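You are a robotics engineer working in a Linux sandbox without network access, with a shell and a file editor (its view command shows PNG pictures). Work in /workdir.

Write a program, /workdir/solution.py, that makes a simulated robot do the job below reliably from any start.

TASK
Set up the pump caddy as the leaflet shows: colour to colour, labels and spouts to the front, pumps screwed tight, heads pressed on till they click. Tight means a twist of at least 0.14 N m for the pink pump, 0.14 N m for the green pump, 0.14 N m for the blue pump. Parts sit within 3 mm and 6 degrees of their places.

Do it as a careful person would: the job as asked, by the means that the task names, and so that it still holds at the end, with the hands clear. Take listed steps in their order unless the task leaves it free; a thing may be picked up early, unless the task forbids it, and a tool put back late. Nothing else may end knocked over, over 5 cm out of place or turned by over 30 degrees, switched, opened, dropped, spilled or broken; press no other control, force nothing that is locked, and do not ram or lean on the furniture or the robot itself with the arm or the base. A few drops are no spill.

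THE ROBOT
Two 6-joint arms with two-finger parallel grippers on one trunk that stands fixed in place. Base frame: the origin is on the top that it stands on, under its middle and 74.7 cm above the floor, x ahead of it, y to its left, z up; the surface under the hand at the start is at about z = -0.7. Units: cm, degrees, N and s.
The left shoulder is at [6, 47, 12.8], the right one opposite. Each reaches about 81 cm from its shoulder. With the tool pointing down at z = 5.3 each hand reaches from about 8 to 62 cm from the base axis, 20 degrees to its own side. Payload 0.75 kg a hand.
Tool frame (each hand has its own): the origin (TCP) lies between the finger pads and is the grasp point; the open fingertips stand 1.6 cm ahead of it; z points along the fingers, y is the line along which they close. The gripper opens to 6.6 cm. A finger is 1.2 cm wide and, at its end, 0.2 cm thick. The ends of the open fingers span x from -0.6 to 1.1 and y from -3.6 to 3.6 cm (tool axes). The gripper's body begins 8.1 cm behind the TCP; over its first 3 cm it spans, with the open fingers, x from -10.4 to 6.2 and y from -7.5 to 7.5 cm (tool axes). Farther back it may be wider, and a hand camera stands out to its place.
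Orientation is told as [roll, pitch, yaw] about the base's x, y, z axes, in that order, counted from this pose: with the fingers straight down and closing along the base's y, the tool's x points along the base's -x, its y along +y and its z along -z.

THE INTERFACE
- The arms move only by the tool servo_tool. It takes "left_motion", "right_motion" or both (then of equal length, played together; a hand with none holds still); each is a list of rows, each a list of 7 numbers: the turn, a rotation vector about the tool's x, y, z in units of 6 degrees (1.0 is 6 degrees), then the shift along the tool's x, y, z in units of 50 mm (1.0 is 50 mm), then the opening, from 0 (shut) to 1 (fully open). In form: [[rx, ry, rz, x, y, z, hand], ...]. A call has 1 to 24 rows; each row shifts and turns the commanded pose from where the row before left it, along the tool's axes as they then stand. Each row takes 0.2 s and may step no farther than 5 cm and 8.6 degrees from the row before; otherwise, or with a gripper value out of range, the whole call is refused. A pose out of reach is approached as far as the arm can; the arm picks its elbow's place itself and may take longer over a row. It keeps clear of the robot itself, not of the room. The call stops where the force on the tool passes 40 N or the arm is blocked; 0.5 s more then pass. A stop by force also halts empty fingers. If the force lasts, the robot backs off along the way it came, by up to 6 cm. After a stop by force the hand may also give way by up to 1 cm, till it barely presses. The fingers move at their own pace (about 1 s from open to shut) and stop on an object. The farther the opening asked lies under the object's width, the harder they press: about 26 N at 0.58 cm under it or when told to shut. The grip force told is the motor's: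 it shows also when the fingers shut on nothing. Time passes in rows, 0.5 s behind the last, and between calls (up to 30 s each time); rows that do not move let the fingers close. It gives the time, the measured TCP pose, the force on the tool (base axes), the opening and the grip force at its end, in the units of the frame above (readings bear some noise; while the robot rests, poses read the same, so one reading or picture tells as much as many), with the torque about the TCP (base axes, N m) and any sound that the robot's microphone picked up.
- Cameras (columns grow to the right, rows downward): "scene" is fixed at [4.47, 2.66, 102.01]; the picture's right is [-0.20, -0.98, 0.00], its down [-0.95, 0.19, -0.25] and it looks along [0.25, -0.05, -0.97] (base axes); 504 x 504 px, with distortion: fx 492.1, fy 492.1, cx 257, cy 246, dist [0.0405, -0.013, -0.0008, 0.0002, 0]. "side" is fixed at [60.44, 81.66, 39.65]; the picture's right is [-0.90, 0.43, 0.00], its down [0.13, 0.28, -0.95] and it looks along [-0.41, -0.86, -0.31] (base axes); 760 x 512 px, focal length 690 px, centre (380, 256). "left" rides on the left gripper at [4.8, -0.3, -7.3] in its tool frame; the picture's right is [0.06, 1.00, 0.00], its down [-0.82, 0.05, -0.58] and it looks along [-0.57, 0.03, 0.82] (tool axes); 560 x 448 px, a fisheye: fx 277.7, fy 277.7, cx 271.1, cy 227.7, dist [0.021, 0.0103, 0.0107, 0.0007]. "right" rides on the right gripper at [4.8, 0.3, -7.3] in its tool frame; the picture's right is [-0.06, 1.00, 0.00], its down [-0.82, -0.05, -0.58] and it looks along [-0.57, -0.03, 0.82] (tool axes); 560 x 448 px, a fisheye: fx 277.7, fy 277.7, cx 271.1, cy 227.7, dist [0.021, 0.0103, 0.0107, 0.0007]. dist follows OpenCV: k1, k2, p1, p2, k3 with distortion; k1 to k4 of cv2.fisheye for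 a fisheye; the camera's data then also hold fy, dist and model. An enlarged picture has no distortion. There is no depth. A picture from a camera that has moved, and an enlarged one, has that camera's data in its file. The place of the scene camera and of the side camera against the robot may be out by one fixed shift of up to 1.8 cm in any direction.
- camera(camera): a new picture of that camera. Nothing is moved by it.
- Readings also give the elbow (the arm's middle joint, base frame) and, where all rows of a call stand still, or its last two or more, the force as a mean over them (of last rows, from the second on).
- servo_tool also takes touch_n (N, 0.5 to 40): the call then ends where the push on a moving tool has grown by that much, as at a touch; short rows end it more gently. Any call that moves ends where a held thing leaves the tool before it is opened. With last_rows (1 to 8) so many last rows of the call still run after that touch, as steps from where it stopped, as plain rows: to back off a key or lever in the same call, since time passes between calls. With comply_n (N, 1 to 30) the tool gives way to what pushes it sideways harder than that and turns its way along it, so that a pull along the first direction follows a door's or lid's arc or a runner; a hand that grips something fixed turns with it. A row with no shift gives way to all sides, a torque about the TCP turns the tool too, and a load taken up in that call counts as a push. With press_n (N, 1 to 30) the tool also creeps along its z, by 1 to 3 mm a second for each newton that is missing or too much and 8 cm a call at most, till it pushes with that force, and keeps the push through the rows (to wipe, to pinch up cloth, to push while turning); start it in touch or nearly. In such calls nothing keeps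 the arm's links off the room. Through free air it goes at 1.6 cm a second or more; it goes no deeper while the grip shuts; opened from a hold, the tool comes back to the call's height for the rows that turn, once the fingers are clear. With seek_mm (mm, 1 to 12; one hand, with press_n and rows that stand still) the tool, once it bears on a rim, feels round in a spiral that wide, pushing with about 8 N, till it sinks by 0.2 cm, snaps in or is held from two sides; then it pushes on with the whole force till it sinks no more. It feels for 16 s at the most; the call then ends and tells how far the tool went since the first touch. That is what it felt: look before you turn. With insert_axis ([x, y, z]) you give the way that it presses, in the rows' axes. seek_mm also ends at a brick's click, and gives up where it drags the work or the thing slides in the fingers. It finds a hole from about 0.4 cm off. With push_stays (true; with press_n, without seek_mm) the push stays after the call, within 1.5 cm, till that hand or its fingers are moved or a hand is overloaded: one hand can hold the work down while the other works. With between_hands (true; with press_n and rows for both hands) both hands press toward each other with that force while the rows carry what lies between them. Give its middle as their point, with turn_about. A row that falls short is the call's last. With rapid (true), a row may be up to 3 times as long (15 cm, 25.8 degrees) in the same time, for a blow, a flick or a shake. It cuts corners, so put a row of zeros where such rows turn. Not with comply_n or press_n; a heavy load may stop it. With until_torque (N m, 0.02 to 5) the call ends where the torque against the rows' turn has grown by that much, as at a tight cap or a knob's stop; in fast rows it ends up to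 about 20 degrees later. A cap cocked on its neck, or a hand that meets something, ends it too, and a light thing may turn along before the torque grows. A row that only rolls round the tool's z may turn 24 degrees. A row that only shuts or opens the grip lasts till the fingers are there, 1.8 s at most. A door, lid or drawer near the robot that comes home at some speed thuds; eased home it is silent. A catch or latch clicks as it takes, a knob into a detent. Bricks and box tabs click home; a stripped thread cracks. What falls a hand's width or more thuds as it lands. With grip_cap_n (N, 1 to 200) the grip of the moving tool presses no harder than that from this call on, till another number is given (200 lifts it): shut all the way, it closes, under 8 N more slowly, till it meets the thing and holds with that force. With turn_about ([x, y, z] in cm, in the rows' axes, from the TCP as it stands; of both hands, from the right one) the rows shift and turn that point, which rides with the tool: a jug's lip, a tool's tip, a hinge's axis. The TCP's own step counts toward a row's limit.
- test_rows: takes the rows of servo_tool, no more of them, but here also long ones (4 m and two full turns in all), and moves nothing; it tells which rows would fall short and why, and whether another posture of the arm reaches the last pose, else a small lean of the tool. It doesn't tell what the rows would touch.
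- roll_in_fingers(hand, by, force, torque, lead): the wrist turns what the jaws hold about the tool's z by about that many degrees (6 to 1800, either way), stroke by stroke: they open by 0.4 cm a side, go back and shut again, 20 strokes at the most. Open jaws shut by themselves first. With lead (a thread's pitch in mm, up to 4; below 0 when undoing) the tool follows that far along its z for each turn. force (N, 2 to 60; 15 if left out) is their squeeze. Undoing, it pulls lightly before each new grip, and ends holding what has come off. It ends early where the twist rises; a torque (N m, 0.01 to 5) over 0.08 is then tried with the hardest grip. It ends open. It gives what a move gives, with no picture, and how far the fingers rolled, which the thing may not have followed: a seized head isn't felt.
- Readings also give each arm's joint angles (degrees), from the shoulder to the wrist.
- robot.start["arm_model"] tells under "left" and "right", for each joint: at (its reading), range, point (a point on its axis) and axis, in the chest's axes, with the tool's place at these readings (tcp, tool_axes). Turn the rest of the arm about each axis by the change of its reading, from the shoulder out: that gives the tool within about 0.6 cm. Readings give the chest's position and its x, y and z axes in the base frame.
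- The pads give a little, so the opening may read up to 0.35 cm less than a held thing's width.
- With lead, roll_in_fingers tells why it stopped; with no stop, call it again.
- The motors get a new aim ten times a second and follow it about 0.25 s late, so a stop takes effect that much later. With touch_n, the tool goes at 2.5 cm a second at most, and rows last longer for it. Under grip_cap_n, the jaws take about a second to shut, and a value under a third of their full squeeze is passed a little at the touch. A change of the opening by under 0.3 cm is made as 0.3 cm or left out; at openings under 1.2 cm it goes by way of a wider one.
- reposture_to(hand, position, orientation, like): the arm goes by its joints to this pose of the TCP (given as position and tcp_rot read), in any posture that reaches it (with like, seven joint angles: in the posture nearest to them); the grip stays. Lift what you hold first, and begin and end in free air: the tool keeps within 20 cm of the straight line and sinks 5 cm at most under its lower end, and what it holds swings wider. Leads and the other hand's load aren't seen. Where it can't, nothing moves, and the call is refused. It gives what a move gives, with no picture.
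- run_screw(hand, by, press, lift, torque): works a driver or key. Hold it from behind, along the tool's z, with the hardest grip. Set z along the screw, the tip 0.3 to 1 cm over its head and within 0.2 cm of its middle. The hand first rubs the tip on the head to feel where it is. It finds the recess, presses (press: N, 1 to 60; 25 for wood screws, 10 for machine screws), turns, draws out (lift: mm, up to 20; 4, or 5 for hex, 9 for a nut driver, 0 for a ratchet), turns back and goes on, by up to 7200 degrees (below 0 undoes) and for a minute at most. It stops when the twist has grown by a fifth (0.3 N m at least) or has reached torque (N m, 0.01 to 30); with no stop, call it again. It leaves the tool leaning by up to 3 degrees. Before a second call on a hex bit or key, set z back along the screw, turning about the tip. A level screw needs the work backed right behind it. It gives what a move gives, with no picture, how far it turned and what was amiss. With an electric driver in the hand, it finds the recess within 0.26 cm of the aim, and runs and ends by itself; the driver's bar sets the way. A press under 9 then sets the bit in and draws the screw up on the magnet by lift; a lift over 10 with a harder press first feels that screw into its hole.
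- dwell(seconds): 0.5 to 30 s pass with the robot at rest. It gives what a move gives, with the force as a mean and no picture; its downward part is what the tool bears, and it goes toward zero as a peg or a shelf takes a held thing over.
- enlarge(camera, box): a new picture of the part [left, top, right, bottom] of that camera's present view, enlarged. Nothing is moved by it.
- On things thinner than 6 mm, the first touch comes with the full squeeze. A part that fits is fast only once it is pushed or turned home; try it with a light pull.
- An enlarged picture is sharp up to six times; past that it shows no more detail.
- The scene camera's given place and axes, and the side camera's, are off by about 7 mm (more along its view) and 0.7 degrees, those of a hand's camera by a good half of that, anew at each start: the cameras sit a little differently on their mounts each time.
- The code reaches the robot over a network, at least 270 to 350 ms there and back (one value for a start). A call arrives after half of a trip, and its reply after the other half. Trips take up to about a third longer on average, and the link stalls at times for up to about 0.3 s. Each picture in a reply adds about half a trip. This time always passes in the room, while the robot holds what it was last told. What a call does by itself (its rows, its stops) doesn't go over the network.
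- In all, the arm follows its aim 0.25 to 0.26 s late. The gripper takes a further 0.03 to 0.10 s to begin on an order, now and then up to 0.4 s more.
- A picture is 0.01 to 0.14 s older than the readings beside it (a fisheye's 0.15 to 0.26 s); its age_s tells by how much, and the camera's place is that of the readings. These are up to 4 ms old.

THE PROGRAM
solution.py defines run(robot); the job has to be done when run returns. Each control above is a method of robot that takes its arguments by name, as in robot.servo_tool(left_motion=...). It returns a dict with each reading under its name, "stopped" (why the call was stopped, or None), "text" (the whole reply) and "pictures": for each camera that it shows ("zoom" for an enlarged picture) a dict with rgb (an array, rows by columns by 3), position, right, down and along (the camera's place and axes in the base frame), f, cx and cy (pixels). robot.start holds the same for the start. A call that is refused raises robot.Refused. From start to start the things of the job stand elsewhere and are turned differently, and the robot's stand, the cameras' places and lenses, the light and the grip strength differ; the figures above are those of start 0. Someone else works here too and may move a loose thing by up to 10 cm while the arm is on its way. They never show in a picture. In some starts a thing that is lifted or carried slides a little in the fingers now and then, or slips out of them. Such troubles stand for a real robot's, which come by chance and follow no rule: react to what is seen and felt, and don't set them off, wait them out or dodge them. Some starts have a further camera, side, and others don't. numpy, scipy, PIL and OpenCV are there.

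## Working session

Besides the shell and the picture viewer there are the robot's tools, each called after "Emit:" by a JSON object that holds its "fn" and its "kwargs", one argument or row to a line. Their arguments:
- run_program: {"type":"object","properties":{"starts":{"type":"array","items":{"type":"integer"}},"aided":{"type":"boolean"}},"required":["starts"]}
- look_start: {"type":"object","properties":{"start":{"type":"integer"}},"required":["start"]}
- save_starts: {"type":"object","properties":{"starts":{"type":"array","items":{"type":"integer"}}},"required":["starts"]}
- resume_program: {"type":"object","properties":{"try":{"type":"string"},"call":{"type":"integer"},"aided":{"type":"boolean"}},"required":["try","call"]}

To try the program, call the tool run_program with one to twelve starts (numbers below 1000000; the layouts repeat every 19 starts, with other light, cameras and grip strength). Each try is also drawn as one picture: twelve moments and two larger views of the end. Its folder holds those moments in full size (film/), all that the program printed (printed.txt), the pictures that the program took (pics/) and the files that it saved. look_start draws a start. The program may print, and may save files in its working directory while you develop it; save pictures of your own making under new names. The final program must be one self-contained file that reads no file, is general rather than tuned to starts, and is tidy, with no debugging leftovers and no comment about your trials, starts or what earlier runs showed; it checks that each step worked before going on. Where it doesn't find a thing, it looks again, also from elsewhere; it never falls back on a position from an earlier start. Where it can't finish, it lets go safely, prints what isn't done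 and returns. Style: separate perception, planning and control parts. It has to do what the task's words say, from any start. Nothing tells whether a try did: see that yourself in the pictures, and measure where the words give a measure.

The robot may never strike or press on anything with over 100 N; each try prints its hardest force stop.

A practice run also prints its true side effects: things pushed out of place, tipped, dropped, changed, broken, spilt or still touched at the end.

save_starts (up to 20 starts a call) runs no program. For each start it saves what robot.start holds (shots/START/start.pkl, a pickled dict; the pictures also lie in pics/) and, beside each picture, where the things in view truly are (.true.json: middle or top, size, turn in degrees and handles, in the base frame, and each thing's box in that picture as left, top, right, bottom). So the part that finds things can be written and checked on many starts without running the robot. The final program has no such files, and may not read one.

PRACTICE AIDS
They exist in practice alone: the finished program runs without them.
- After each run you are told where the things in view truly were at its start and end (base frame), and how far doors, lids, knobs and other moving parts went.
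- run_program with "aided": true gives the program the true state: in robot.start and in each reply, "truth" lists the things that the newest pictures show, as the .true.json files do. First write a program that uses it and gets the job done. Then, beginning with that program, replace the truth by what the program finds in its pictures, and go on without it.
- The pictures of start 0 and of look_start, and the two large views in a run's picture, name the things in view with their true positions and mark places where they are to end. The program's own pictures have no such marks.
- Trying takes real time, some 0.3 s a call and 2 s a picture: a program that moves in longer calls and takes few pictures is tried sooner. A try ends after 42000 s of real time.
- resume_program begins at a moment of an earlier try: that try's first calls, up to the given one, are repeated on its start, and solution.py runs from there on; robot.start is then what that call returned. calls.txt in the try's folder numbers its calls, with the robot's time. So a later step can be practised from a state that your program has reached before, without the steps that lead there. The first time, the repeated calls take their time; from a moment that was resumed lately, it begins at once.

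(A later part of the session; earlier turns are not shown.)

```bash
cd /workdir; cat src/70_task.py
```

```text
# ======================================================================================
# The job: getting about and looking
# ======================================================================================

class Station:
    """The arms and the cameras at the work place."""

    SEARCH_POINTS = ((0, 0), (18, 4), (-18, 4), (0, 14), (0, -13), (-34, 6), (33, 4), (20, -12), (-20, -12))

    def __init__(self, robot):
        self.robot = robot
        self.arms = [Arm(robot, side) for side in SIDES]
        self.scene = SceneCamera(robot)
        self.world, self.eyes = None, {}

    def go(self, arm, goal, margin=2.0):
        """Brings an arm to a posture, with the other arm out of the way."""
        if goal is None:
            raise Trouble(f"the {arm.side} arm cannot reach there")
        for other in self.arms:
            if other is not arm and goal is not PARKED:
                self.park(other)
        arm.travel(plan_route(arm, self.world, goal, margin))
        arm.correction = np.eye(4)

    def park(self, *arms):
        for arm in arms:
            if not is_parked(arm):
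                self.go(arm, PARKED)

    def survey(self):
        self.park(*self.arms)
        self.scene.survey()

    def prepare(self):
        for arm in self.arms:
            arm.travel([q for q in (raised(arm, arm.q, 26), PARKED) if q is not None])
        self.world = self.scene.find_caddy() or self.scene.find_caddy()
        if self.world is None:
            raise Trouble("the caddy is not to be seen")
        self.scene.survey()
        for arm in self.arms:
            arm.calibration = Calibration(arm.kinematics, self.world.base, arm.told_mount)
            self.eyes[arm] = HandCamera(self.robot, arm, self.world)
            self.calibrate(arm)
            self.world.base = arm.calibration.base

    def calibrate(self, arm):
        """Looks at the caddy from postures as unlike as may be, to learn how the arm's readings err."""
        eye, used, good = self.eyes[arm], [], 0
        while good < 6 and len(used) < 10:
            first = good == 0
            slopes, distance, margin = ((15, 30), 27, 3.9) if first else ((10, 28, 45, 60), 21, 2.5)
            views = plan_views([arm], self.world, CADDY_SIZE * Z, slopes, distance, margin)
            if not views:
                break
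            view = max(views, key=lambda view: min([np.linalg.norm(view.posture - q) for q in used] + [90]) - 30 * view.cost)
            used.append(view.posture)
            self.go(arm, view.posture, margin - 0.4)
            picture = eye.shoot()
            if first:
                eye.fix_mount()
            if eye.first_fix() if first else eye.fix_hand():
                good += 1
                eye.white = picture.white if eye.white is None else eye.white
        log("calib", arm.calibration.values[:12], arm.calibration.values[12:18], arm.calibration.values[18:])
        if good < 2:
            raise Trouble(f"the {arm.side} hand's camera does not make out the caddy")

    def look(self, arm):
        if arm.held and not arm.grips_load:
            raise Trouble(f"the {arm.held.name} has slipped from the fingers")
        self.eyes[arm].look()
        return self.eyes[arm]

    def look_from(self, view):
        view.arm.opening = FULL_OPENING
        self.go(view.arm, view.posture)
        return self.look(view.arm)

    def sight(self, arm, part, place):
        """Looks for a resting part near a pose and gives the pose that it has."""
        found = self.look(arm).locate(part, place)
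        if found is None:
            part.lose()
            raise Trouble(f"the {part.name} is not where it was")
        part.note(found)
        return part.pose

    def search(self, part):
        """Looks for a lost part from above, and then with the hand cameras all over the work top."""
        self.survey()
        points = sorted(self.SEARCH_POINTS, key=lambda point: np.linalg.norm(point - part.last_seen[:2]))
        for point, count in [(part.last_seen[:2], 3)] + [(point, 1) for point in points]:
            views = plan_views(self.arms, self.world, np.r_[point, 4], (20, 45), 23) if part.pose is None else []
            for view in apart(sorted(views, key=lambda view: view.cost), count):
                if part.pose is None:
                    self.look_from(view).search(part)
        if part.pose is None:
            raise Trouble(f"the {part.name} is not to be found")

    def find_label(self, bottle):
        """Looks at the sides of a standing bottle until it is known which one bears the label."""
        tried = []
        while not bottle.label_known and len(tried) < 5:
            middle = apply(bottle.pose, LABEL_HEIGHT * Z)
            unseen = np.array([bottle.pose[:3, :3] @ rot(Z * k * math.pi / 2) @ -Y
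                               for k in np.flatnonzero(bottle.sides >= min(0, bottle.sides.max()))])
            points, others = middle + unseen * BOTTLE_WIDTH / 2, self.world.things(bottle)

            def gain(view):
                if any(np.linalg.norm(view.eye - point) < 6 for point in tried):
                    return 0
                return (ramp((unit(view.eye - points) * unseen).sum(1), 0.3, 0.5) * ~hidden(view.eye, points, others)).sum()

            views = [view for view in plan_views(self.arms, self.world, middle, (40, 52, 64), 20) if gain(view) > 0.5]
            if not views:
                return
            view = max(views, key=lambda view: gain(view) - 0.3 * view.cost)
            tried.append(view.eye)
            view.arm.opening = FULL_OPENING
            self.go(view.arm, view.posture)
            self.sight(view.arm, bottle, bottle.pose)
            self.eyes[view.arm].read_label(bottle)

    def inspect(self, parts):
        """Looks at parts in the caddy from its front; at those that do not seem right, from elsewhere too."""
        middle = np.array([0, POCKET_Y, 7.0])
        views = plan_views(self.arms, self.world, middle, (45, 58), 22)
        for view in apart(sorted(views, key=lambda view: view.cost + 4 * unit(view.eye - middle)[1]), 3):
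            eye, doubted = self.look_from(view), []
            for part in parts:
                found = eye.locate(part, part.pose, 0.15, 1.5)
                if found is not None:
                    part.note(found)
                    if isinstance(part, Bottle):
                        eye.read_label(part)
                log("inspect", part.name, found is not None, part.done, None if found is None else (found[:3, 3], "%.1f" % (yaw_of(found) / DEG)))
                doubted += [part] if found is None or not part.done else []
            parts = doubted
            if not parts:
                return


# ======================================================================================
# The job: handling the parts
# ======================================================================================

class Fitter:
    """Takes the parts to their seats and fastens them there."""

    NUDGES = 0.15 * np.array([[0, 0, 0], [0, 0, 0], X, -X, Y, -Y])  # where to aim, try by try, at an opening
    WOUND_BACK, WOUND_ON, WRIST_END = -150.0, 138.0, 164.0  # the wrist's roll in screwing, degrees
    TWIST_RISE = 0.09  # N m
    TWIST_FREE, TWIST_TIGHT, TWIST_FULL = 0.12, 0.2, 0.27  # N m as read, with about 0.05 of the wrist's own friction
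    CLICK_FORCES = (13, 17, 21, 25, 29)  # N

    def __init__(self, station):
        self.station, self.arms, self.world = station, station.arms, station.world

    # ---- taking and leaving

    def close_in(self, arm, part, grip, place):
        """Brings the open fingers round a resting part, looking on the way. Gives the part's pose."""
        arm.opening = opening_for(part, grip)
        self.station.go(arm, arm.solve(backed(place @ grip.tool, part.approach)))
        place = self.station.sight(arm, part, place)
        arm.move(backed(place @ grip.tool, part.approach - 1.5))
        place = self.station.sight(arm, part, place)
        if arm.push(backed(place @ grip.tool, 0.9)) > 0.6 or arm.push(place @ grip.tool) > 0.45:
            raise Trouble(f"the fingers met something on their way to the {part.name}")
        arm.settle(place @ grip.tool, shift=0.1, turn=1.0 * DEG, tries=3)
        return place

    def shut(self, arm, part, grip):
        arm.grip = grip
        arm.set_opening(0.0)
        log("gripped", part.name, arm.width, arm.reply[arm.side + "_grip_force"])
        if not arm.grips_load:
            raise Trouble(f"the fingers did not close on the {part.name}")

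    def take(self, part, leg):
        arm = leg.arm
        place = self.close_in(arm, part, leg.grip, leg.start)
        self.shut(arm, part, leg.grip)
        arm.held, arm.hold, part.seated = part, inverse(arm.tool) @ place, False
        self.station.look(arm)
        arm.move(shifted(arm.tool, Z * part.lift(place)))

    def let_go(self, arm):
        """Opens the fingers, draws back and looks how the part has come to rest."""
        part = arm.held
        arm.relax()
        part.pose, arm.held = arm.load, None
        arm.set_opening(opening_for(part, arm.grip))
        arm.move(backed(arm.tool, part.approach))
        self.station.sight(arm, part, part.pose)

    @staticmethod
    def over(arm, end, height):
        """The tool's pose that holds the load so high over a pose."""
        return shifted(end, Z * height) @ inverse(arm.hold)

    def hover(self, arm, end, height, leading=0.0):
        """Holds the load right over its goal, most exactly at the height `leading` on its axis."""
        target = self.over(arm, end, height)
        arm.move(target)
        reach = np.linalg.norm(arm.held.shape.vertices[:, :2], axis=1).max()
        arm.settle(target, apply(arm.hold, Z * leading), turn=np.array([0.7 * DEG, 0.7 * DEG, 0.04 / reach]))

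    def set_down(self, arm, end):
        """Leaves the load in a resting pose."""
        lift = arm.held.lift(end)
        self.station.go(arm, arm.solve(self.over(arm, end, lift + 0.8)))
        self.station.look(arm)
        self.hover(arm, end, lift - 0.8)
        for height in (0.5, 0.0, -0.4, -0.8):
            if arm.push(self.over(arm, end, height)) > 0.25 + max(height, 0):
                break
        self.let_go(arm)

    # ---- putting in

    def sink(self, arm, end, height):
        """Lowers the load to a height over its goal, pressing if it sticks. Tells whether it got there."""
        target = self.over(arm, end, height)
        arm.push(target)
        for share in (0.4, 1.0):
            if arm.tool[2, 3] - target[2, 3] > 0.2:
                arm.press(target, share * arm.held.seating_force, apply(arm.hold, arm.held.middle))
        log("sunk to", arm.load[:3, 3] - end[:3, 3], "of %.2f" % height)
        return arm.tool[2, 3] - target[2, 3] < 0.33

    def enter(self, arm, end, gate):
        """Brings the load into the opening that it meets at this height. Gives the pose of the seat as found."""
        part = arm.held
        leading = part.shape.vertices[:, 2].min() + part.gates[0] - gate
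        for nudge in self.NUDGES:
            goal = shifted(end, nudge)
            arm.move(self.over(arm, goal, gate + 1.0))
            self.station.look(arm)
            self.hover(arm, goal, gate + 0.35, leading)
            if self.sink(arm, goal, max(gate - 0.65, part.proud - 0.05)):
                return goal
            arm.move(shifted(arm.tool, 0.6 * Z))
        raise Trouble(f"the {part.name} does not go in")

    def insert(self, arm, end):
        """Puts the load in its seat."""
        part = arm.held
        turn, above = inverse(part.seat) @ end, self.over(arm, end, part.lift(end))
        if isinstance(part, Head):  # from right above, it would hide the stem
            above = shifted(above, 4 * above[:3, 1] * np.sign(above[:3, 1] @ (arm.shoulder - above[:3, 3])))
        self.station.go(arm, arm.solve(above))
        eye = self.station.look(arm)
        if isinstance(part.host, Part):
            found = eye.locate(part.host, part.host.pose, 0.1, 1.0)
            if found is not None:
                part.host.pose = shifted(part.host.pose, np.clip((found - part.host.pose)[:3, 3], -0.2, 0.2) * [1, 1, 0])
        end = part.seat @ turn
        for gate in part.gates:
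            goal = self.enter(arm, end, gate)
        if not part.proud and not self.sink(arm, goal, -0.1):
            log("not home")
        if isinstance(part, Head):
            part.fastened = part.caught = self.click(arm, self.over(arm, goal, 0.0), arm.hold[:3, 3])
        self.let_go(arm)
        log("inserted", part.name, part.seated, part.fastened, part.pose[:3, 3])

    # ---- fastening

    def click(self, arm, home, point):
        """Presses ever harder until a click is heard."""
        arm.sounds = ""
        for force in self.CLICK_FORCES:
            if arm.press(home, force, point) or re.search("snap|click", arm.sounds) or arm.tool[2, 3] < home[2, 3] - 0.4:
                break
        return bool(re.search("snap|click", arm.sounds))

    def press_on(self, head):
        """Presses a head that sits on its stem home with the shut fingertips."""
        arm, grip = plan_on_seat(self.arms, self.world, head, head.pressing_grips)
        place = self.close_in(arm, head, grip, head.pose)
        touch = shifted(place @ grip.tool, Z * (HEAD_HEIGHT - grip.point[2]))
        arm.push(touch)
        clicked = self.click(arm, shifted(touch, -Z * head.height_over_seat), apply(inverse(grip.tool), grip.point))
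        arm.relax()
        arm.move(backed(arm.tool, head.approach))
        arm.set_opening(FULL_OPENING)
        self.station.sight(arm, head, shifted(place, -Z * head.height_over_seat / 2))
        head.fastened = head.caught = clicked or head.height_over_seat < 0.15

    def turn_spout(self, head):
        arm, grip = plan_on_seat(self.arms, self.world, head, head.twisting_grips)
        place = self.close_in(arm, head, grip, head.pose)
        self.shut(arm, head, grip)
        arm.held, arm.hold = head, inverse(arm.tool) @ place
        arm.push(pose(position=place[:3, 3]) @ inverse(arm.hold))
        self.let_go(arm)

    def stroke(self, arm, snug):
        """Turns the gripped collar on until it is tight or the wrist is at its end. Gives the greatest twist."""
        arm.press(arm.tool, 2.5, np.zeros(3))
        if not snug:
            stopped = arm.roll(self.WOUND_ON - arm.rolled, 12.0, until_torque=self.TWIST_RISE)
            log("stroke to %.0f twist %.2f" % (arm.rolled, arm.twist), arm.tool[:3, 3], arm.reply[arm.side + "_contact_force"], arm.width)
            if not stopped and arm.twist < self.TWIST_FREE:
                return arm.twist
        start, width, twists = arm.tool[:3, 3], arm.width, [0.0]
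        while len(twists) < 12 and max(twists) < self.TWIST_FULL and arm.rolled < self.WRIST_END:
            arm.roll(4.0)
            twists.append(arm.twist)
            log("  slice %.0f twist %.2f" % (arm.rolled, arm.twist), arm.tool[:3, 3] - start, arm.reply[arm.side + "_contact_force"], arm.width)
            slipping = np.linalg.norm(arm.tool[:3, 3] - start) > 0.25 or arm.width < width - 0.06
            if slipping or len(twists) > 4 and max(twists) < self.TWIST_FREE:
                break
        return max(twists)

    def tighten(self, pump):
        """Screws a pump down until it holds the twist in two grips running and its collar is at the shoulder."""
        arm, grip = plan_on_seat(self.arms, self.world, pump, pump.twisting_grips, self.WOUND_BACK)
        place = self.close_in(arm, pump, grip, pump.pose)
        yaw, held_twist = yaw_of(place), False
        for _ in range(12):
            begin = arm.rolled
            self.shut(arm, pump, grip)
            tight = self.stroke(arm, held_twist) >= self.TWIST_TIGHT
            turned = arm.rolled - begin
            arm.set_opening(opening_for(pump, grip))
            arm.roll(-turned)
            arm.reset_aim()
            place = level_pose(*self.station.sight(arm, pump, place)[:3, 3], yaw)
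            log("STROKE turned %.0f tight %s height %.2f" % (turned, tight, pump.height_over_seat), place[:3, 3], truth_of(pump))
            pump.caught = pump.height_over_seat < pump.proud + 0.2
            pump.fastened = tight and held_twist and turned < 40 and pump.height_over_seat < 0.3
            if pump.fastened or not pump.seated:
                break
            held_twist = tight
            arm.settle(place @ grip.tool, shift=0.08, turn=np.array([0.7, 0.7, 5]) * DEG, tries=4)
        arm.move(backed(arm.tool, pump.approach))

    def fasten(self, part):
        if isinstance(part, Pump):
            self.tighten(part)
        elif not part.faces_front:
            self.turn_spout(part)
        else:
            self.press_on(part)

    # ---- one part from where it lies to done

    def advance(self, part, setbacks):
        """Does the next thing that the part needs."""
        if part.pose is None:
            self.station.search(part)
        if isinstance(part, Bottle) and part.upright:
            self.station.find_label(part)
        if not (part.seated or part.caught):
            leg = GripPlanner(self.arms, self.world, part).plan(setbacks)
            log("LEG", part.name, leg.arm.side, "lean", leg.grip.lean, "at", leg.grip.point, "cost %.2f" % leg.cost, leg.final, leg.end[:3, 3])
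            setbacks[leg.arm, leg.grip] += 0.4
            self.take(part, leg)
            (self.insert if leg.final else self.set_down)(leg.arm, leg.end)
        if (part.seated or part.caught) and not part.done:
            self.fasten(part)

    def free_hand(self, arm):
        """After a mishap: puts back what the hand still holds, and draws the hand clear."""
        part = arm.held
        if part and arm.grips_load and not part.caught:
            with contextlib.suppress(Trouble):
                if part.over_seat(arm.load):
                    arm.move(shifted(arm.tool, Z * max(0.5, part.lift(arm.load) - (arm.load - part.seat)[2, 3])))
                self.set_down(arm, part.pose)
        if arm.held:
            if arm.grips_load:
                self.lower_to_rest(arm)
            part.pose, arm.held = arm.load, None
            part.lose()
        if not is_parked(arm):
            arm.set_opening(min(arm.width + 1.0, FULL_OPENING))
            for target in (backed(arm.tool, 4), backed(arm.tool, 2), shifted(arm.tool, 2 * Z)):
                with contextlib.suppress(Trouble):
                    arm.move(target)
                    break

    @staticmethod
    def lower_to_rest(arm):
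        """Lowers the load onto whatever is under it."""
        with contextlib.suppress(Trouble):
            while apply(arm.load, arm.held.shape.vertices)[:, 2].min() > -BOARD_THICKNESS:
                if arm.push(shifted(arm.tool, -Z)) > 0.7:
                    break
            arm.relax()

    def install(self, part, attempts=6):
        setbacks = collections.Counter()
        for _ in range(attempts):
            if part.done:
                return
            try:
                self.advance(part, setbacks)
            except Trouble as trouble:
                print(f"{part.name}: {trouble}")
                log("TROUBLE", part.name, trouble)
                for arm in self.arms:
                    self.free_hand(arm)
                self.station.survey()


def assemble(station):
    """Takes the leaflet's steps in their order, and goes on only when a step has worked."""
    fitter, world = Fitter(station), station.world
    for parts in world.steps:
        for _ in range(3):
            for part in far_seats_first(parts):
                fitter.install(part)
            station.inspect([part for part in parts if part.seated])
            if all(part.done for part in parts):
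                break
        else:
            return


def run(robot):
    station = Station(robot)
    try:
        station.prepare()
        assemble(station)
        station.park(*station.arms)
    except Trouble as trouble:
        print(f"Stopped: {trouble}.")
    left = [part.name for part in station.world.parts if not part.done] if station.world else ["everything"]
    print("Not done: " + ", ".join(left) + "." if left else "The pump caddy is set up.")
```

```bash
cd /workdir; cat src/00_head.py src/10_geometry.py src/25_parts.py
```

```text
"""Sets up the pump caddy: drip trough, bottles, pumps and pump heads, in the leaflet's order.

Parts of the program:
  geometry    poses and the arms' kinematics
  models      the shapes of the parts and of the fingers
  perception  pictures, fitting of models to edges, finding the parts, calibration of the arms
  planning    choice of grips, arms and free places
  control     moving an arm precisely in spite of its friction
  task        the steps of the job, each with its check

Lengths are in cm; joint angles are in degrees, other angles in radians unless a name says otherwise.
"""
import collections
import contextlib
import functools
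import itertools
import math
import re

import cv2
import numpy as np
from scipy.linalg import block_diag
from scipy.spatial import ConvexHull
from scipy.spatial.distance import cdist
from scipy.spatial.transform import Rotation

COLOURS = ("pink", "green", "blue")
SIDES = ("left", "right")
DEG = math.pi / 180


class Trouble(Exception):
    """A step did not go as planned."""


# ======================================================================================
# Geometry
# ======================================================================================

X, Y, Z = np.eye(3)
FINGERS_DOWN = np.diag([-1.0, 1.0, -1.0])


def unit(v):
    v = np.asarray(v, float)
    return v / np.maximum(np.linalg.norm(v, axis=-1, keepdims=True), 1e-12)


def rot(vector):
    return cv2.Rodrigues(np.asarray(vector, float).reshape(3, 1))[0]


def rot_vector(matrix):
    return Rotation.from_matrix(matrix).as_rotvec()


def rot_between(start, end):
    """The least turn that takes one direction to another."""
    axis, cosine = np.cross(unit(start), unit(end)), unit(start) @ unit(end)
    return rot((unit(axis) if np.linalg.norm(axis) > 1e-9 else Y) * math.atan2(np.linalg.norm(axis), cosine))


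def pose(rotation=None, position=None):
    T = np.eye(4)
    if rotation is not None:
        T[:3, :3] = rotation
    if position is not None:
        T[:3, 3] = position
    return T


def rigid(T):
    """The nearest true pose to one that has gathered rounding errors."""
    return pose(Rotation.from_matrix(T[:3, :3]).as_matrix(), T[:3, 3])


def level_pose(x, y, z, yaw=0.0):
    return pose(rot(Z * yaw), [x, y, z])


def inverse(T):
    return pose(T[:3, :3].T, -T[:3, :3].T @ T[:3, 3])


def apply(T, points):
    return np.asarray(points, float) @ T[:3, :3].T + T[:3, 3]


def shifted(T, shift):
    return pose(T[:3, :3], T[:3, 3] + shift)


def nudged(T, twist):
    """T shifted by twist[:3] and turned about its own origin by twist[3:], both in the outer axes."""
    return pose(rot(twist[3:]) @ T[:3, :3], T[:3, 3] + twist[:3])


def twist_between(start, end):
    return np.r_[end[:3, 3] - start[:3, 3], rot_vector(end[:3, :3] @ start[:3, :3].T)]


def blend(start, end, share):
    return nudged(start, share * twist_between(start, end))


def wrap(angle, period=2 * math.pi):
    return (angle + period / 2) % period - period / 2


def heading(vector):
    return math.atan2(vector[1], vector[0])


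def yaw_of(T):
    return heading(T[:3, 0])


def tilt_of(T):
    return math.acos(np.clip(T[2, 2], -1, 1))


def cross_matrix(v):
    return np.array([[0, -v[2], v[1]], [v[2], 0, -v[0]], [-v[1], v[0], 0.0]])


def spread(shift, turn):
    """Covariance of a pose from standard deviations: cm and degrees, each one value or three."""
    return np.diag(np.r_[np.broadcast_to(shift, 3), np.broadcast_to(turn, 3) * DEG] ** 2)


def carrying(origin, point):
    """The matrix that turns a twist about the origin into the same twist about the point."""
    return np.block([[np.eye(3), -cross_matrix(point - origin)], [np.zeros((3, 3)), np.eye(3)]])


def carried(covariance, origin, point, axes=np.eye(3)):
    """The covariance of a pose at the origin, given in those axes, as it shows at a point that rides with it."""
    M = carrying(origin, point) @ np.kron(np.eye(2), axes)
    return M @ covariance @ M.T


class Kinematics:
    """The six joints of one arm as its motors read them: waist, shoulder, elbow and a ball wrist."""

    JOINTS = [0, 1, 3, 4, 5, 6]

    def __init__(self, start, side):
        model = start["arm_model"][side]
        chest = rigid(pose(np.transpose(start["chest axes"]), start["chest position"]))
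        self.limits = np.array(model["range"])[self.JOINTS]
        self.points = apply(chest, np.array(model["point"])[self.JOINTS])
        self.axes = unit(np.array(model["axis"])[self.JOINTS] @ chest[:3, :3].T)
        self.tool = chest @ rigid(pose(np.transpose(model["tool_axes"]), model["tcp"]))
        self.tool, self.points, self.axes = self.chain(-np.array(model["at"])[self.JOINTS])  # all joints at zero
        self.shoulder, elbow, wrist = self.points[[1, 2, 4]]
        self.upper, self.fore = elbow - self.shoulder, wrist - elbow
        self.wrist_in_tool = apply(inverse(self.tool), wrist)
        self.roll = np.eye(6)[5] * np.sign(self.axes[5] @ self.tool[:3, 2])  # the joints' turn that rolls the tool by a degree

    def chain(self, q):
        """The tool's pose, and a point on each joint's axis and that axis."""
        R, t = np.eye(3), np.zeros(3)
        points, axes = np.empty((6, 3)), np.empty((6, 3))
        for i in range(6):
            points[i], axes[i] = R @ self.points[i] + t, R @ self.axes[i]
            turn = rot(axes[i] * (q[i] * DEG))
            R, t = turn @ R, turn @ (t - points[i]) + points[i]
        return pose(R, t) @ self.tool, points, axes

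    def forward(self, q):
        return self.chain(q)[0]

    def jacobian(self, q):
        """The tool's pose and its twist for each degree of each joint."""
        T, points, axes = self.chain(q)
        return T, np.vstack([np.cross(axes, T[:3, 3] - points).T, axes.T]) * DEG

    def torques(self, q, load):
        """About what each joint bears (N m) of the arm's weight and of a load (kg) in the fingers."""
        T, points, axes = self.chain(q)
        weights = ((0.8, points[1:3].mean(0), 2), (0.9, points[[2, 4]].mean(0), 3),
                   (1.0, apply(T, -12 * Z), 6), (load, T[:3, 3], 6))
        return sum(-0.098 * mass * np.cross(axes, middle - points)[:, 2] * (np.arange(6) < bearers)
                   for mass, middle, bearers in weights)

    def solve(self, target):
        """Joint angles for the target, with the elbow up and the wrist bent down; None if it is too far."""
        x, y, z = apply(target, self.wrist_in_tool) - self.shoulder
        upper, fore = np.linalg.norm(self.upper), np.linalg.norm(self.fore)
        cosine = (x * x + y * y + z * z - upper ** 2 - fore ** 2) / (2 * upper * fore)
        if abs(cosine) > 1:
            return None
        bend, lean = math.acos(cosine), math.atan2(self.upper[0], self.upper[2])
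        waist = math.atan2(y, x)
        shoulder = math.atan2(math.hypot(x, y), z) - math.atan2(fore * math.sin(bend), upper + fore * cosine) - lean
        R = rot(-Y * (shoulder + bend + lean)) @ rot(-Z * waist) @ target[:3, :3] @ self.tool[:3, :3].T
        angles = np.array([waist, shoulder, bend + lean, math.atan2(R[1, 2], R[0, 2]),
                           math.acos(np.clip(R[2, 2], -1, 1)), math.atan2(R[2, 1], -R[2, 0])])
        return angles / DEG * np.sign(self.axes[range(6), [2, 1, 1, 2, 1, 2]])

    def refine(self, q, target):
        """The joint angles close to q that give the target exactly."""
        T, J = self.jacobian(q)
        weight = np.r_[[1 / 0.015] * 3, [1 / (0.05 * DEG)] * 3]
        J, miss = J * weight[:, None], twist_between(T, target) * weight
        return q + np.linalg.solve(J.T @ J + np.eye(6) / 0.035 ** 2, J.T @ miss)


class Grip:
    """A way to hold a part: `tool` is the tool's pose in the part's frame."""

    def __init__(self, point, closing_deg, lean_deg, pad, width, cost=0.0):
        """The pad point (in the tool's frame) lies on the part's point; the fingers lean about their closing line."""
        closing = rot(Z * closing_deg * DEG) @ Y
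        along = rot(closing * lean_deg * DEG) @ -Z
        R = np.c_[np.cross(closing, along), closing, along]
        self.tool, self.point = pose(R, point - R @ pad), np.asarray(point, float)
        self.lean, self.width = lean_deg, width
        self.cost = cost + (lean_deg / 35) ** 2 * (1.0 if lean_deg < 0 else 1.5)


class Part(Thing):
    """One of the things to be put together. `pose` is None until it has been found."""

    kind = None
    FULL_TURN = 2 * math.pi
    period = FULL_TURN  # turned about its own axis by this, its outline is the same; 0 if round
    turns = (0.0,)  # turns about its own axis that make no difference to the job
    ups = (Z,)  # which of its own directions may point up when it lies loose
    mass = 0.02  # kg
    spare = 1.6  # how much wider than the part the fingers open to take it
    approach = 5.0  # the straight stretch along the fingers before a grip and after letting go
    gates = ()  # the heights over its seat at which it has to find its way into an opening, the highest first
    proud = 0.0  # how high over its seat it stands until it is screwed or pressed home
    play = 0.12  # how far from where its seat is thought to be it can sit
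    seating_force = 6.0  # N
    grips = ()

    def __init__(self, colour, shape, seat, host):
        super().__init__(f"{colour} {self.kind}" if colour else self.kind, shape, None)
        self.colour = colour
        self.own_seat, self.host = seat, host  # its place in the frame of the thing that takes it
        self.seated = False  # whether the last look showed it in its seat
        self.caught = False  # whether a thread or a catch holds it there
        self.fastened = not self.proud
        self.last_seen = np.zeros(3)
        self.body = [s for s in shape.solids if s.edge == colour or not colour]
        corners = np.vstack([s.vertices for s in self.body])
        self.middle = (corners.min(0) + corners.max(0)) / 2

    @property
    def seat(self):
        return self.host.pose @ self.own_seat

    @property
    def upright(self):
        return tilt_of(self.pose) < 25 * DEG

    @property
    def ready_to_seat(self):
        return True

    @property
    def done(self):
        return self.seated and self.fastened and self.faces_front

    @property
    def faces_front(self):
        return not self.period or min(abs(wrap(yaw_of(self.pose) - turn)) for turn in self.turns) < 4.5 * DEG

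    @property
    def turned_to_fit(self):
        return self.faces_front

    def over_seat(self, place, within=1.5):
        ready = not isinstance(self.host, Part) or self.host.seated
        return ready and place is not None and np.linalg.norm(place[:2, 3] - self.seat[:2, 3]) < within

    def note(self, place):
        """Takes in a measured pose. In its seat the part stands upright, within its play."""
        self.pose, self.last_seen = place, place[:3, 3]
        self.seated = (self.over_seat(place, 0.2 + self.play) and self.ready_to_seat and self.turned_to_fit
                       and tilt_of(place) < 5 * DEG and -0.4 < self.height_over_seat < 0.3 + 1.3 * self.proud)
        if self.seated:
            offset = np.clip((place - self.seat)[:3, 3], [-self.play, -self.play, 0], [self.play, self.play, 2 * self.proud])
            self.pose = level_pose(*self.seat[:3, 3] + offset, yaw_of(place))

    @property
    def height_over_seat(self):
        """Of its highest point."""
        return apply(self.pose, self.shape.vertices)[:, 2].max() - apply(self.seat, self.shape.vertices)[:, 2].max()

    def lose(self):
        if self.pose is not None:
            self.last_seen = self.pose[:3, 3]
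        self.pose, self.seated = None, False

    def resting(self, up, yaw, x, y, ground):
        """The pose in which it rests on the ground with its middle over (x, y)."""
        R = rot(Z * yaw) @ rot_between(up, Z)
        middle = R @ self.middle
        return pose(R, [x - middle[0], y - middle[1], ground - (self.shape.vertices @ R[2]).min()])

    def rests(self):
        """Which of its own directions may point up when it is put down on the way, the preferred one first."""
        return [Z] if self.upright else [Z, self.pose[2, :3]]

    def lift(self, place):
        """How far it is to be drawn straight up from this pose."""
        return 2.0 + (self.gates[0] if self.over_seat(place) else 0.0)


class Trough(Part):
    kind, period, turns, gates = "trough", math.pi, (0.0, math.pi), (CADDY_SIZE[2] - SLOT_FLOOR,)
    grips = [Grip([x, 0, TROUGH_SIZE[2]], 0, lean, [0.3, 0, 1.0], TROUGH_SIZE[1], abs(x + 2.5) / 5)
             for x in (-2.5, 0.0, 2.5) for lean in (0, -15, -30, -45, 15, 30)]

    def __init__(self, caddy):
        super().__init__(None, trough_shape(), level_pose(0, SLOT_Y, SLOT_FLOOR), caddy)


class Bottle(Part):
    kind, period, ups, gates = "bottle", math.pi / 2, (Z, Y), (CADDY_SIZE[2] - POCKET_FLOOR,)
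    mass, approach, seating_force = 0.2, 6.5, 10.0
    grips = [Grip([0, 0, z], closing, lean, [0.2, 0, 0.6], BOTTLE_WIDTH, cost)
             for z, cost, leans in ((7.4, 0.0, (0, -15, -30, -45, 15, 30)), (6.0, 0.5, (-45, -60, -75, 45, 60)), (5.0, 0.0, (-90, 90)))
             for closing in (0, 90, 180, 270) for lean in leans]

    def __init__(self, colour, caddy, x):
        super().__init__(colour, bottle_shape(colour), level_pose(x, POCKET_Y, POCKET_FLOOR), caddy)
        self.forget_label()

    @property
    def ready_to_seat(self):
        return self.label_known

    def lose(self):
        super().lose()
        self.forget_label()

    def forget_label(self):
        self.label_known, self.shape = False, bottle_shape(self.colour)
        self.sides = np.zeros(4)  # for each side, from the front round to the right: above 0 a label, below 0 plain

    def note_sides(self, verdicts):
        """Takes in what a picture showed of its sides, and turns the pose's front to the label once that is sure."""
        self.sides = self.sides + verdicts
        best, second = np.argsort(-self.sides, kind="stable")[:2]
        self.label_known = self.sides[best] > max(0, self.sides[second]) or self.sides[best] == 0 > self.sides[second]
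        self.shape = bottle_shape(self.colour, self.label_known)
        if self.label_known:
            self.pose, self.sides = self.pose @ pose(rot(Z * best * math.pi / 2)), np.roll(self.sides, -best)
        self.note(self.pose)


class Pump(Part):
    kind, period, turns, ups = "pump", 0.0, np.arange(24) * 15 * DEG, (Z, unit([0, 1, 0.17]))
    gates = (TUBE_LENGTH + BOTTLE_HEIGHT - COLLAR_SEAT, BOTTLE_HEIGHT - COLLAR_SEAT)
    proud, play = 0.75, 0.25
    grips = [Grip([0, 0, 0.85], 0, lean, [0.0 if lean == 0 else 0.25, 0, 1.0], 2 * COLLAR_RADIUS)
             for lean in (0, -15, -30, -45, -60, 15, 30, 45)]
    twisting_grips = [Grip([0, 0, 1.0], closing, 0, [0, 0, 1.0], 2 * COLLAR_RADIUS) for closing in range(0, 360, 10)]

    def __init__(self, colour, bottle):
        super().__init__(colour, pump_shape(colour), level_pose(0, 0, COLLAR_SEAT), bottle)

    def resting(self, up, yaw, x, y, ground):
        """Upright, it hangs in the rack."""
        return level_pose(x, y, RACK_HEIGHT, yaw) if up[2] == 1 else super().resting(up, yaw, x, y, ground)

    def rests(self):
        return [] if self.upright else [self.pose[2, :3]]

    def lift(self, place):
        return super().lift(place) if self.over_seat(place) or tilt_of(place) > 25 * DEG else TUBE_LENGTH + 1.5


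class Head(Part):
    kind, ups, gates, spare, approach = "head", (Z,), (STEM_TOP - HEAD_SEAT,), 1.2, 4.5
    proud, play, seating_force = 0.4, 0.25, 10.0
    grips = [Grip([0, 0, 1.75], side + off, lean, [0.2, 0, 0.8], 2 * HEAD_RADIUS, (off / 40) ** 2)
             for side in (90, 270) for off in (0, -18, 18, -35, 35) for lean in (0, -15, -30, -45, 15, 30, 45)]
    twisting_grips = [grip for grip in grips if not grip.lean]
    pressing_grips = [Grip([0, 0, HEAD_HEIGHT + 0.3], closing, lean, [0.3, 0, FINGERTIP], 0.0)
                      for closing in range(0, 360, 20) for lean in (0, -12, -24)]

    def __init__(self, colour, pump):
        super().__init__(colour, head_shape(colour), level_pose(0, 0, HEAD_SEAT), pump)

    @property
    def seat(self):
        """The spout points to the caddy's front, however the pump is turned."""
        return pose(position=apply(self.host.pose, self.own_seat[:3, 3]))

    @property
    def turned_to_fit(self):
        return True


def ground_level(x, y):
    """The height of the surface on which a loose thing rests."""
    if abs(x) < CADDY_SIZE[0] / 2 and abs(y) < CADDY_SIZE[1] / 2:
        return CADDY_SIZE[2]
    return 0.0 if y > BOARD_FRONT else -BOARD_THICKNESS


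def in_work_area(x, y):
    return abs(x) < 52 and -34 < y < LEAFLET_FOOT


class World:
    """What is known about the work place. `base` is the pose of the robot's base frame in it."""

    def __init__(self, order, base):
        self.base = base
        self.caddy = Thing("caddy", caddy_shape(order), np.eye(4))
        self.leaflet = Thing("leaflet", leaflet_shape(), np.eye(4))
        self.rack = None
        self.trough = Trough(self.caddy)
        self.bottles = [Bottle(colour, self.caddy, k * POCKET_PITCH) for colour, k in zip(order, (-1, 0, 1))]
        self.pumps = [Pump(bottle.colour, bottle) for bottle in self.bottles]
        self.heads = [Head(pump.colour, pump) for pump in self.pumps]
        self.steps = [[self.trough], self.bottles, self.pumps, self.heads]
        self.parts = sum(self.steps, [])

    def add_rack(self):
        """The rack stands under the pumps that hang in it."""
        points = np.array([p.pose[:2, 3] for p in self.pumps if p.pose is not None and p.upright and not p.seated])
        if len(points) > 1:
            a, b = max(itertools.combinations(points, 2), key=lambda ends: np.linalg.norm(ends[0] - ends[1]))
            place = level_pose(*(a + b) / 2, 0, heading(b - a) - math.pi / 2)
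            self.rack = Thing("rack", rack_shape(), place)

    def things(self, *without):
        """The things on the work top whose poses are known."""
        return [t for t in (self.caddy, self.leaflet, self.rack, *self.parts)
                if t is not None and t.pose is not None and t not in without]

    def obstacles(self, *without):
        fixtures = (("top", WORK_TOP, np.eye(4)), ("next", NEXT_STATION, np.eye(4)), ("stands", ROBOT_STANDS, self.base))
        return self.things(*without) + [Thing(*fixture) for fixture in fixtures]
```

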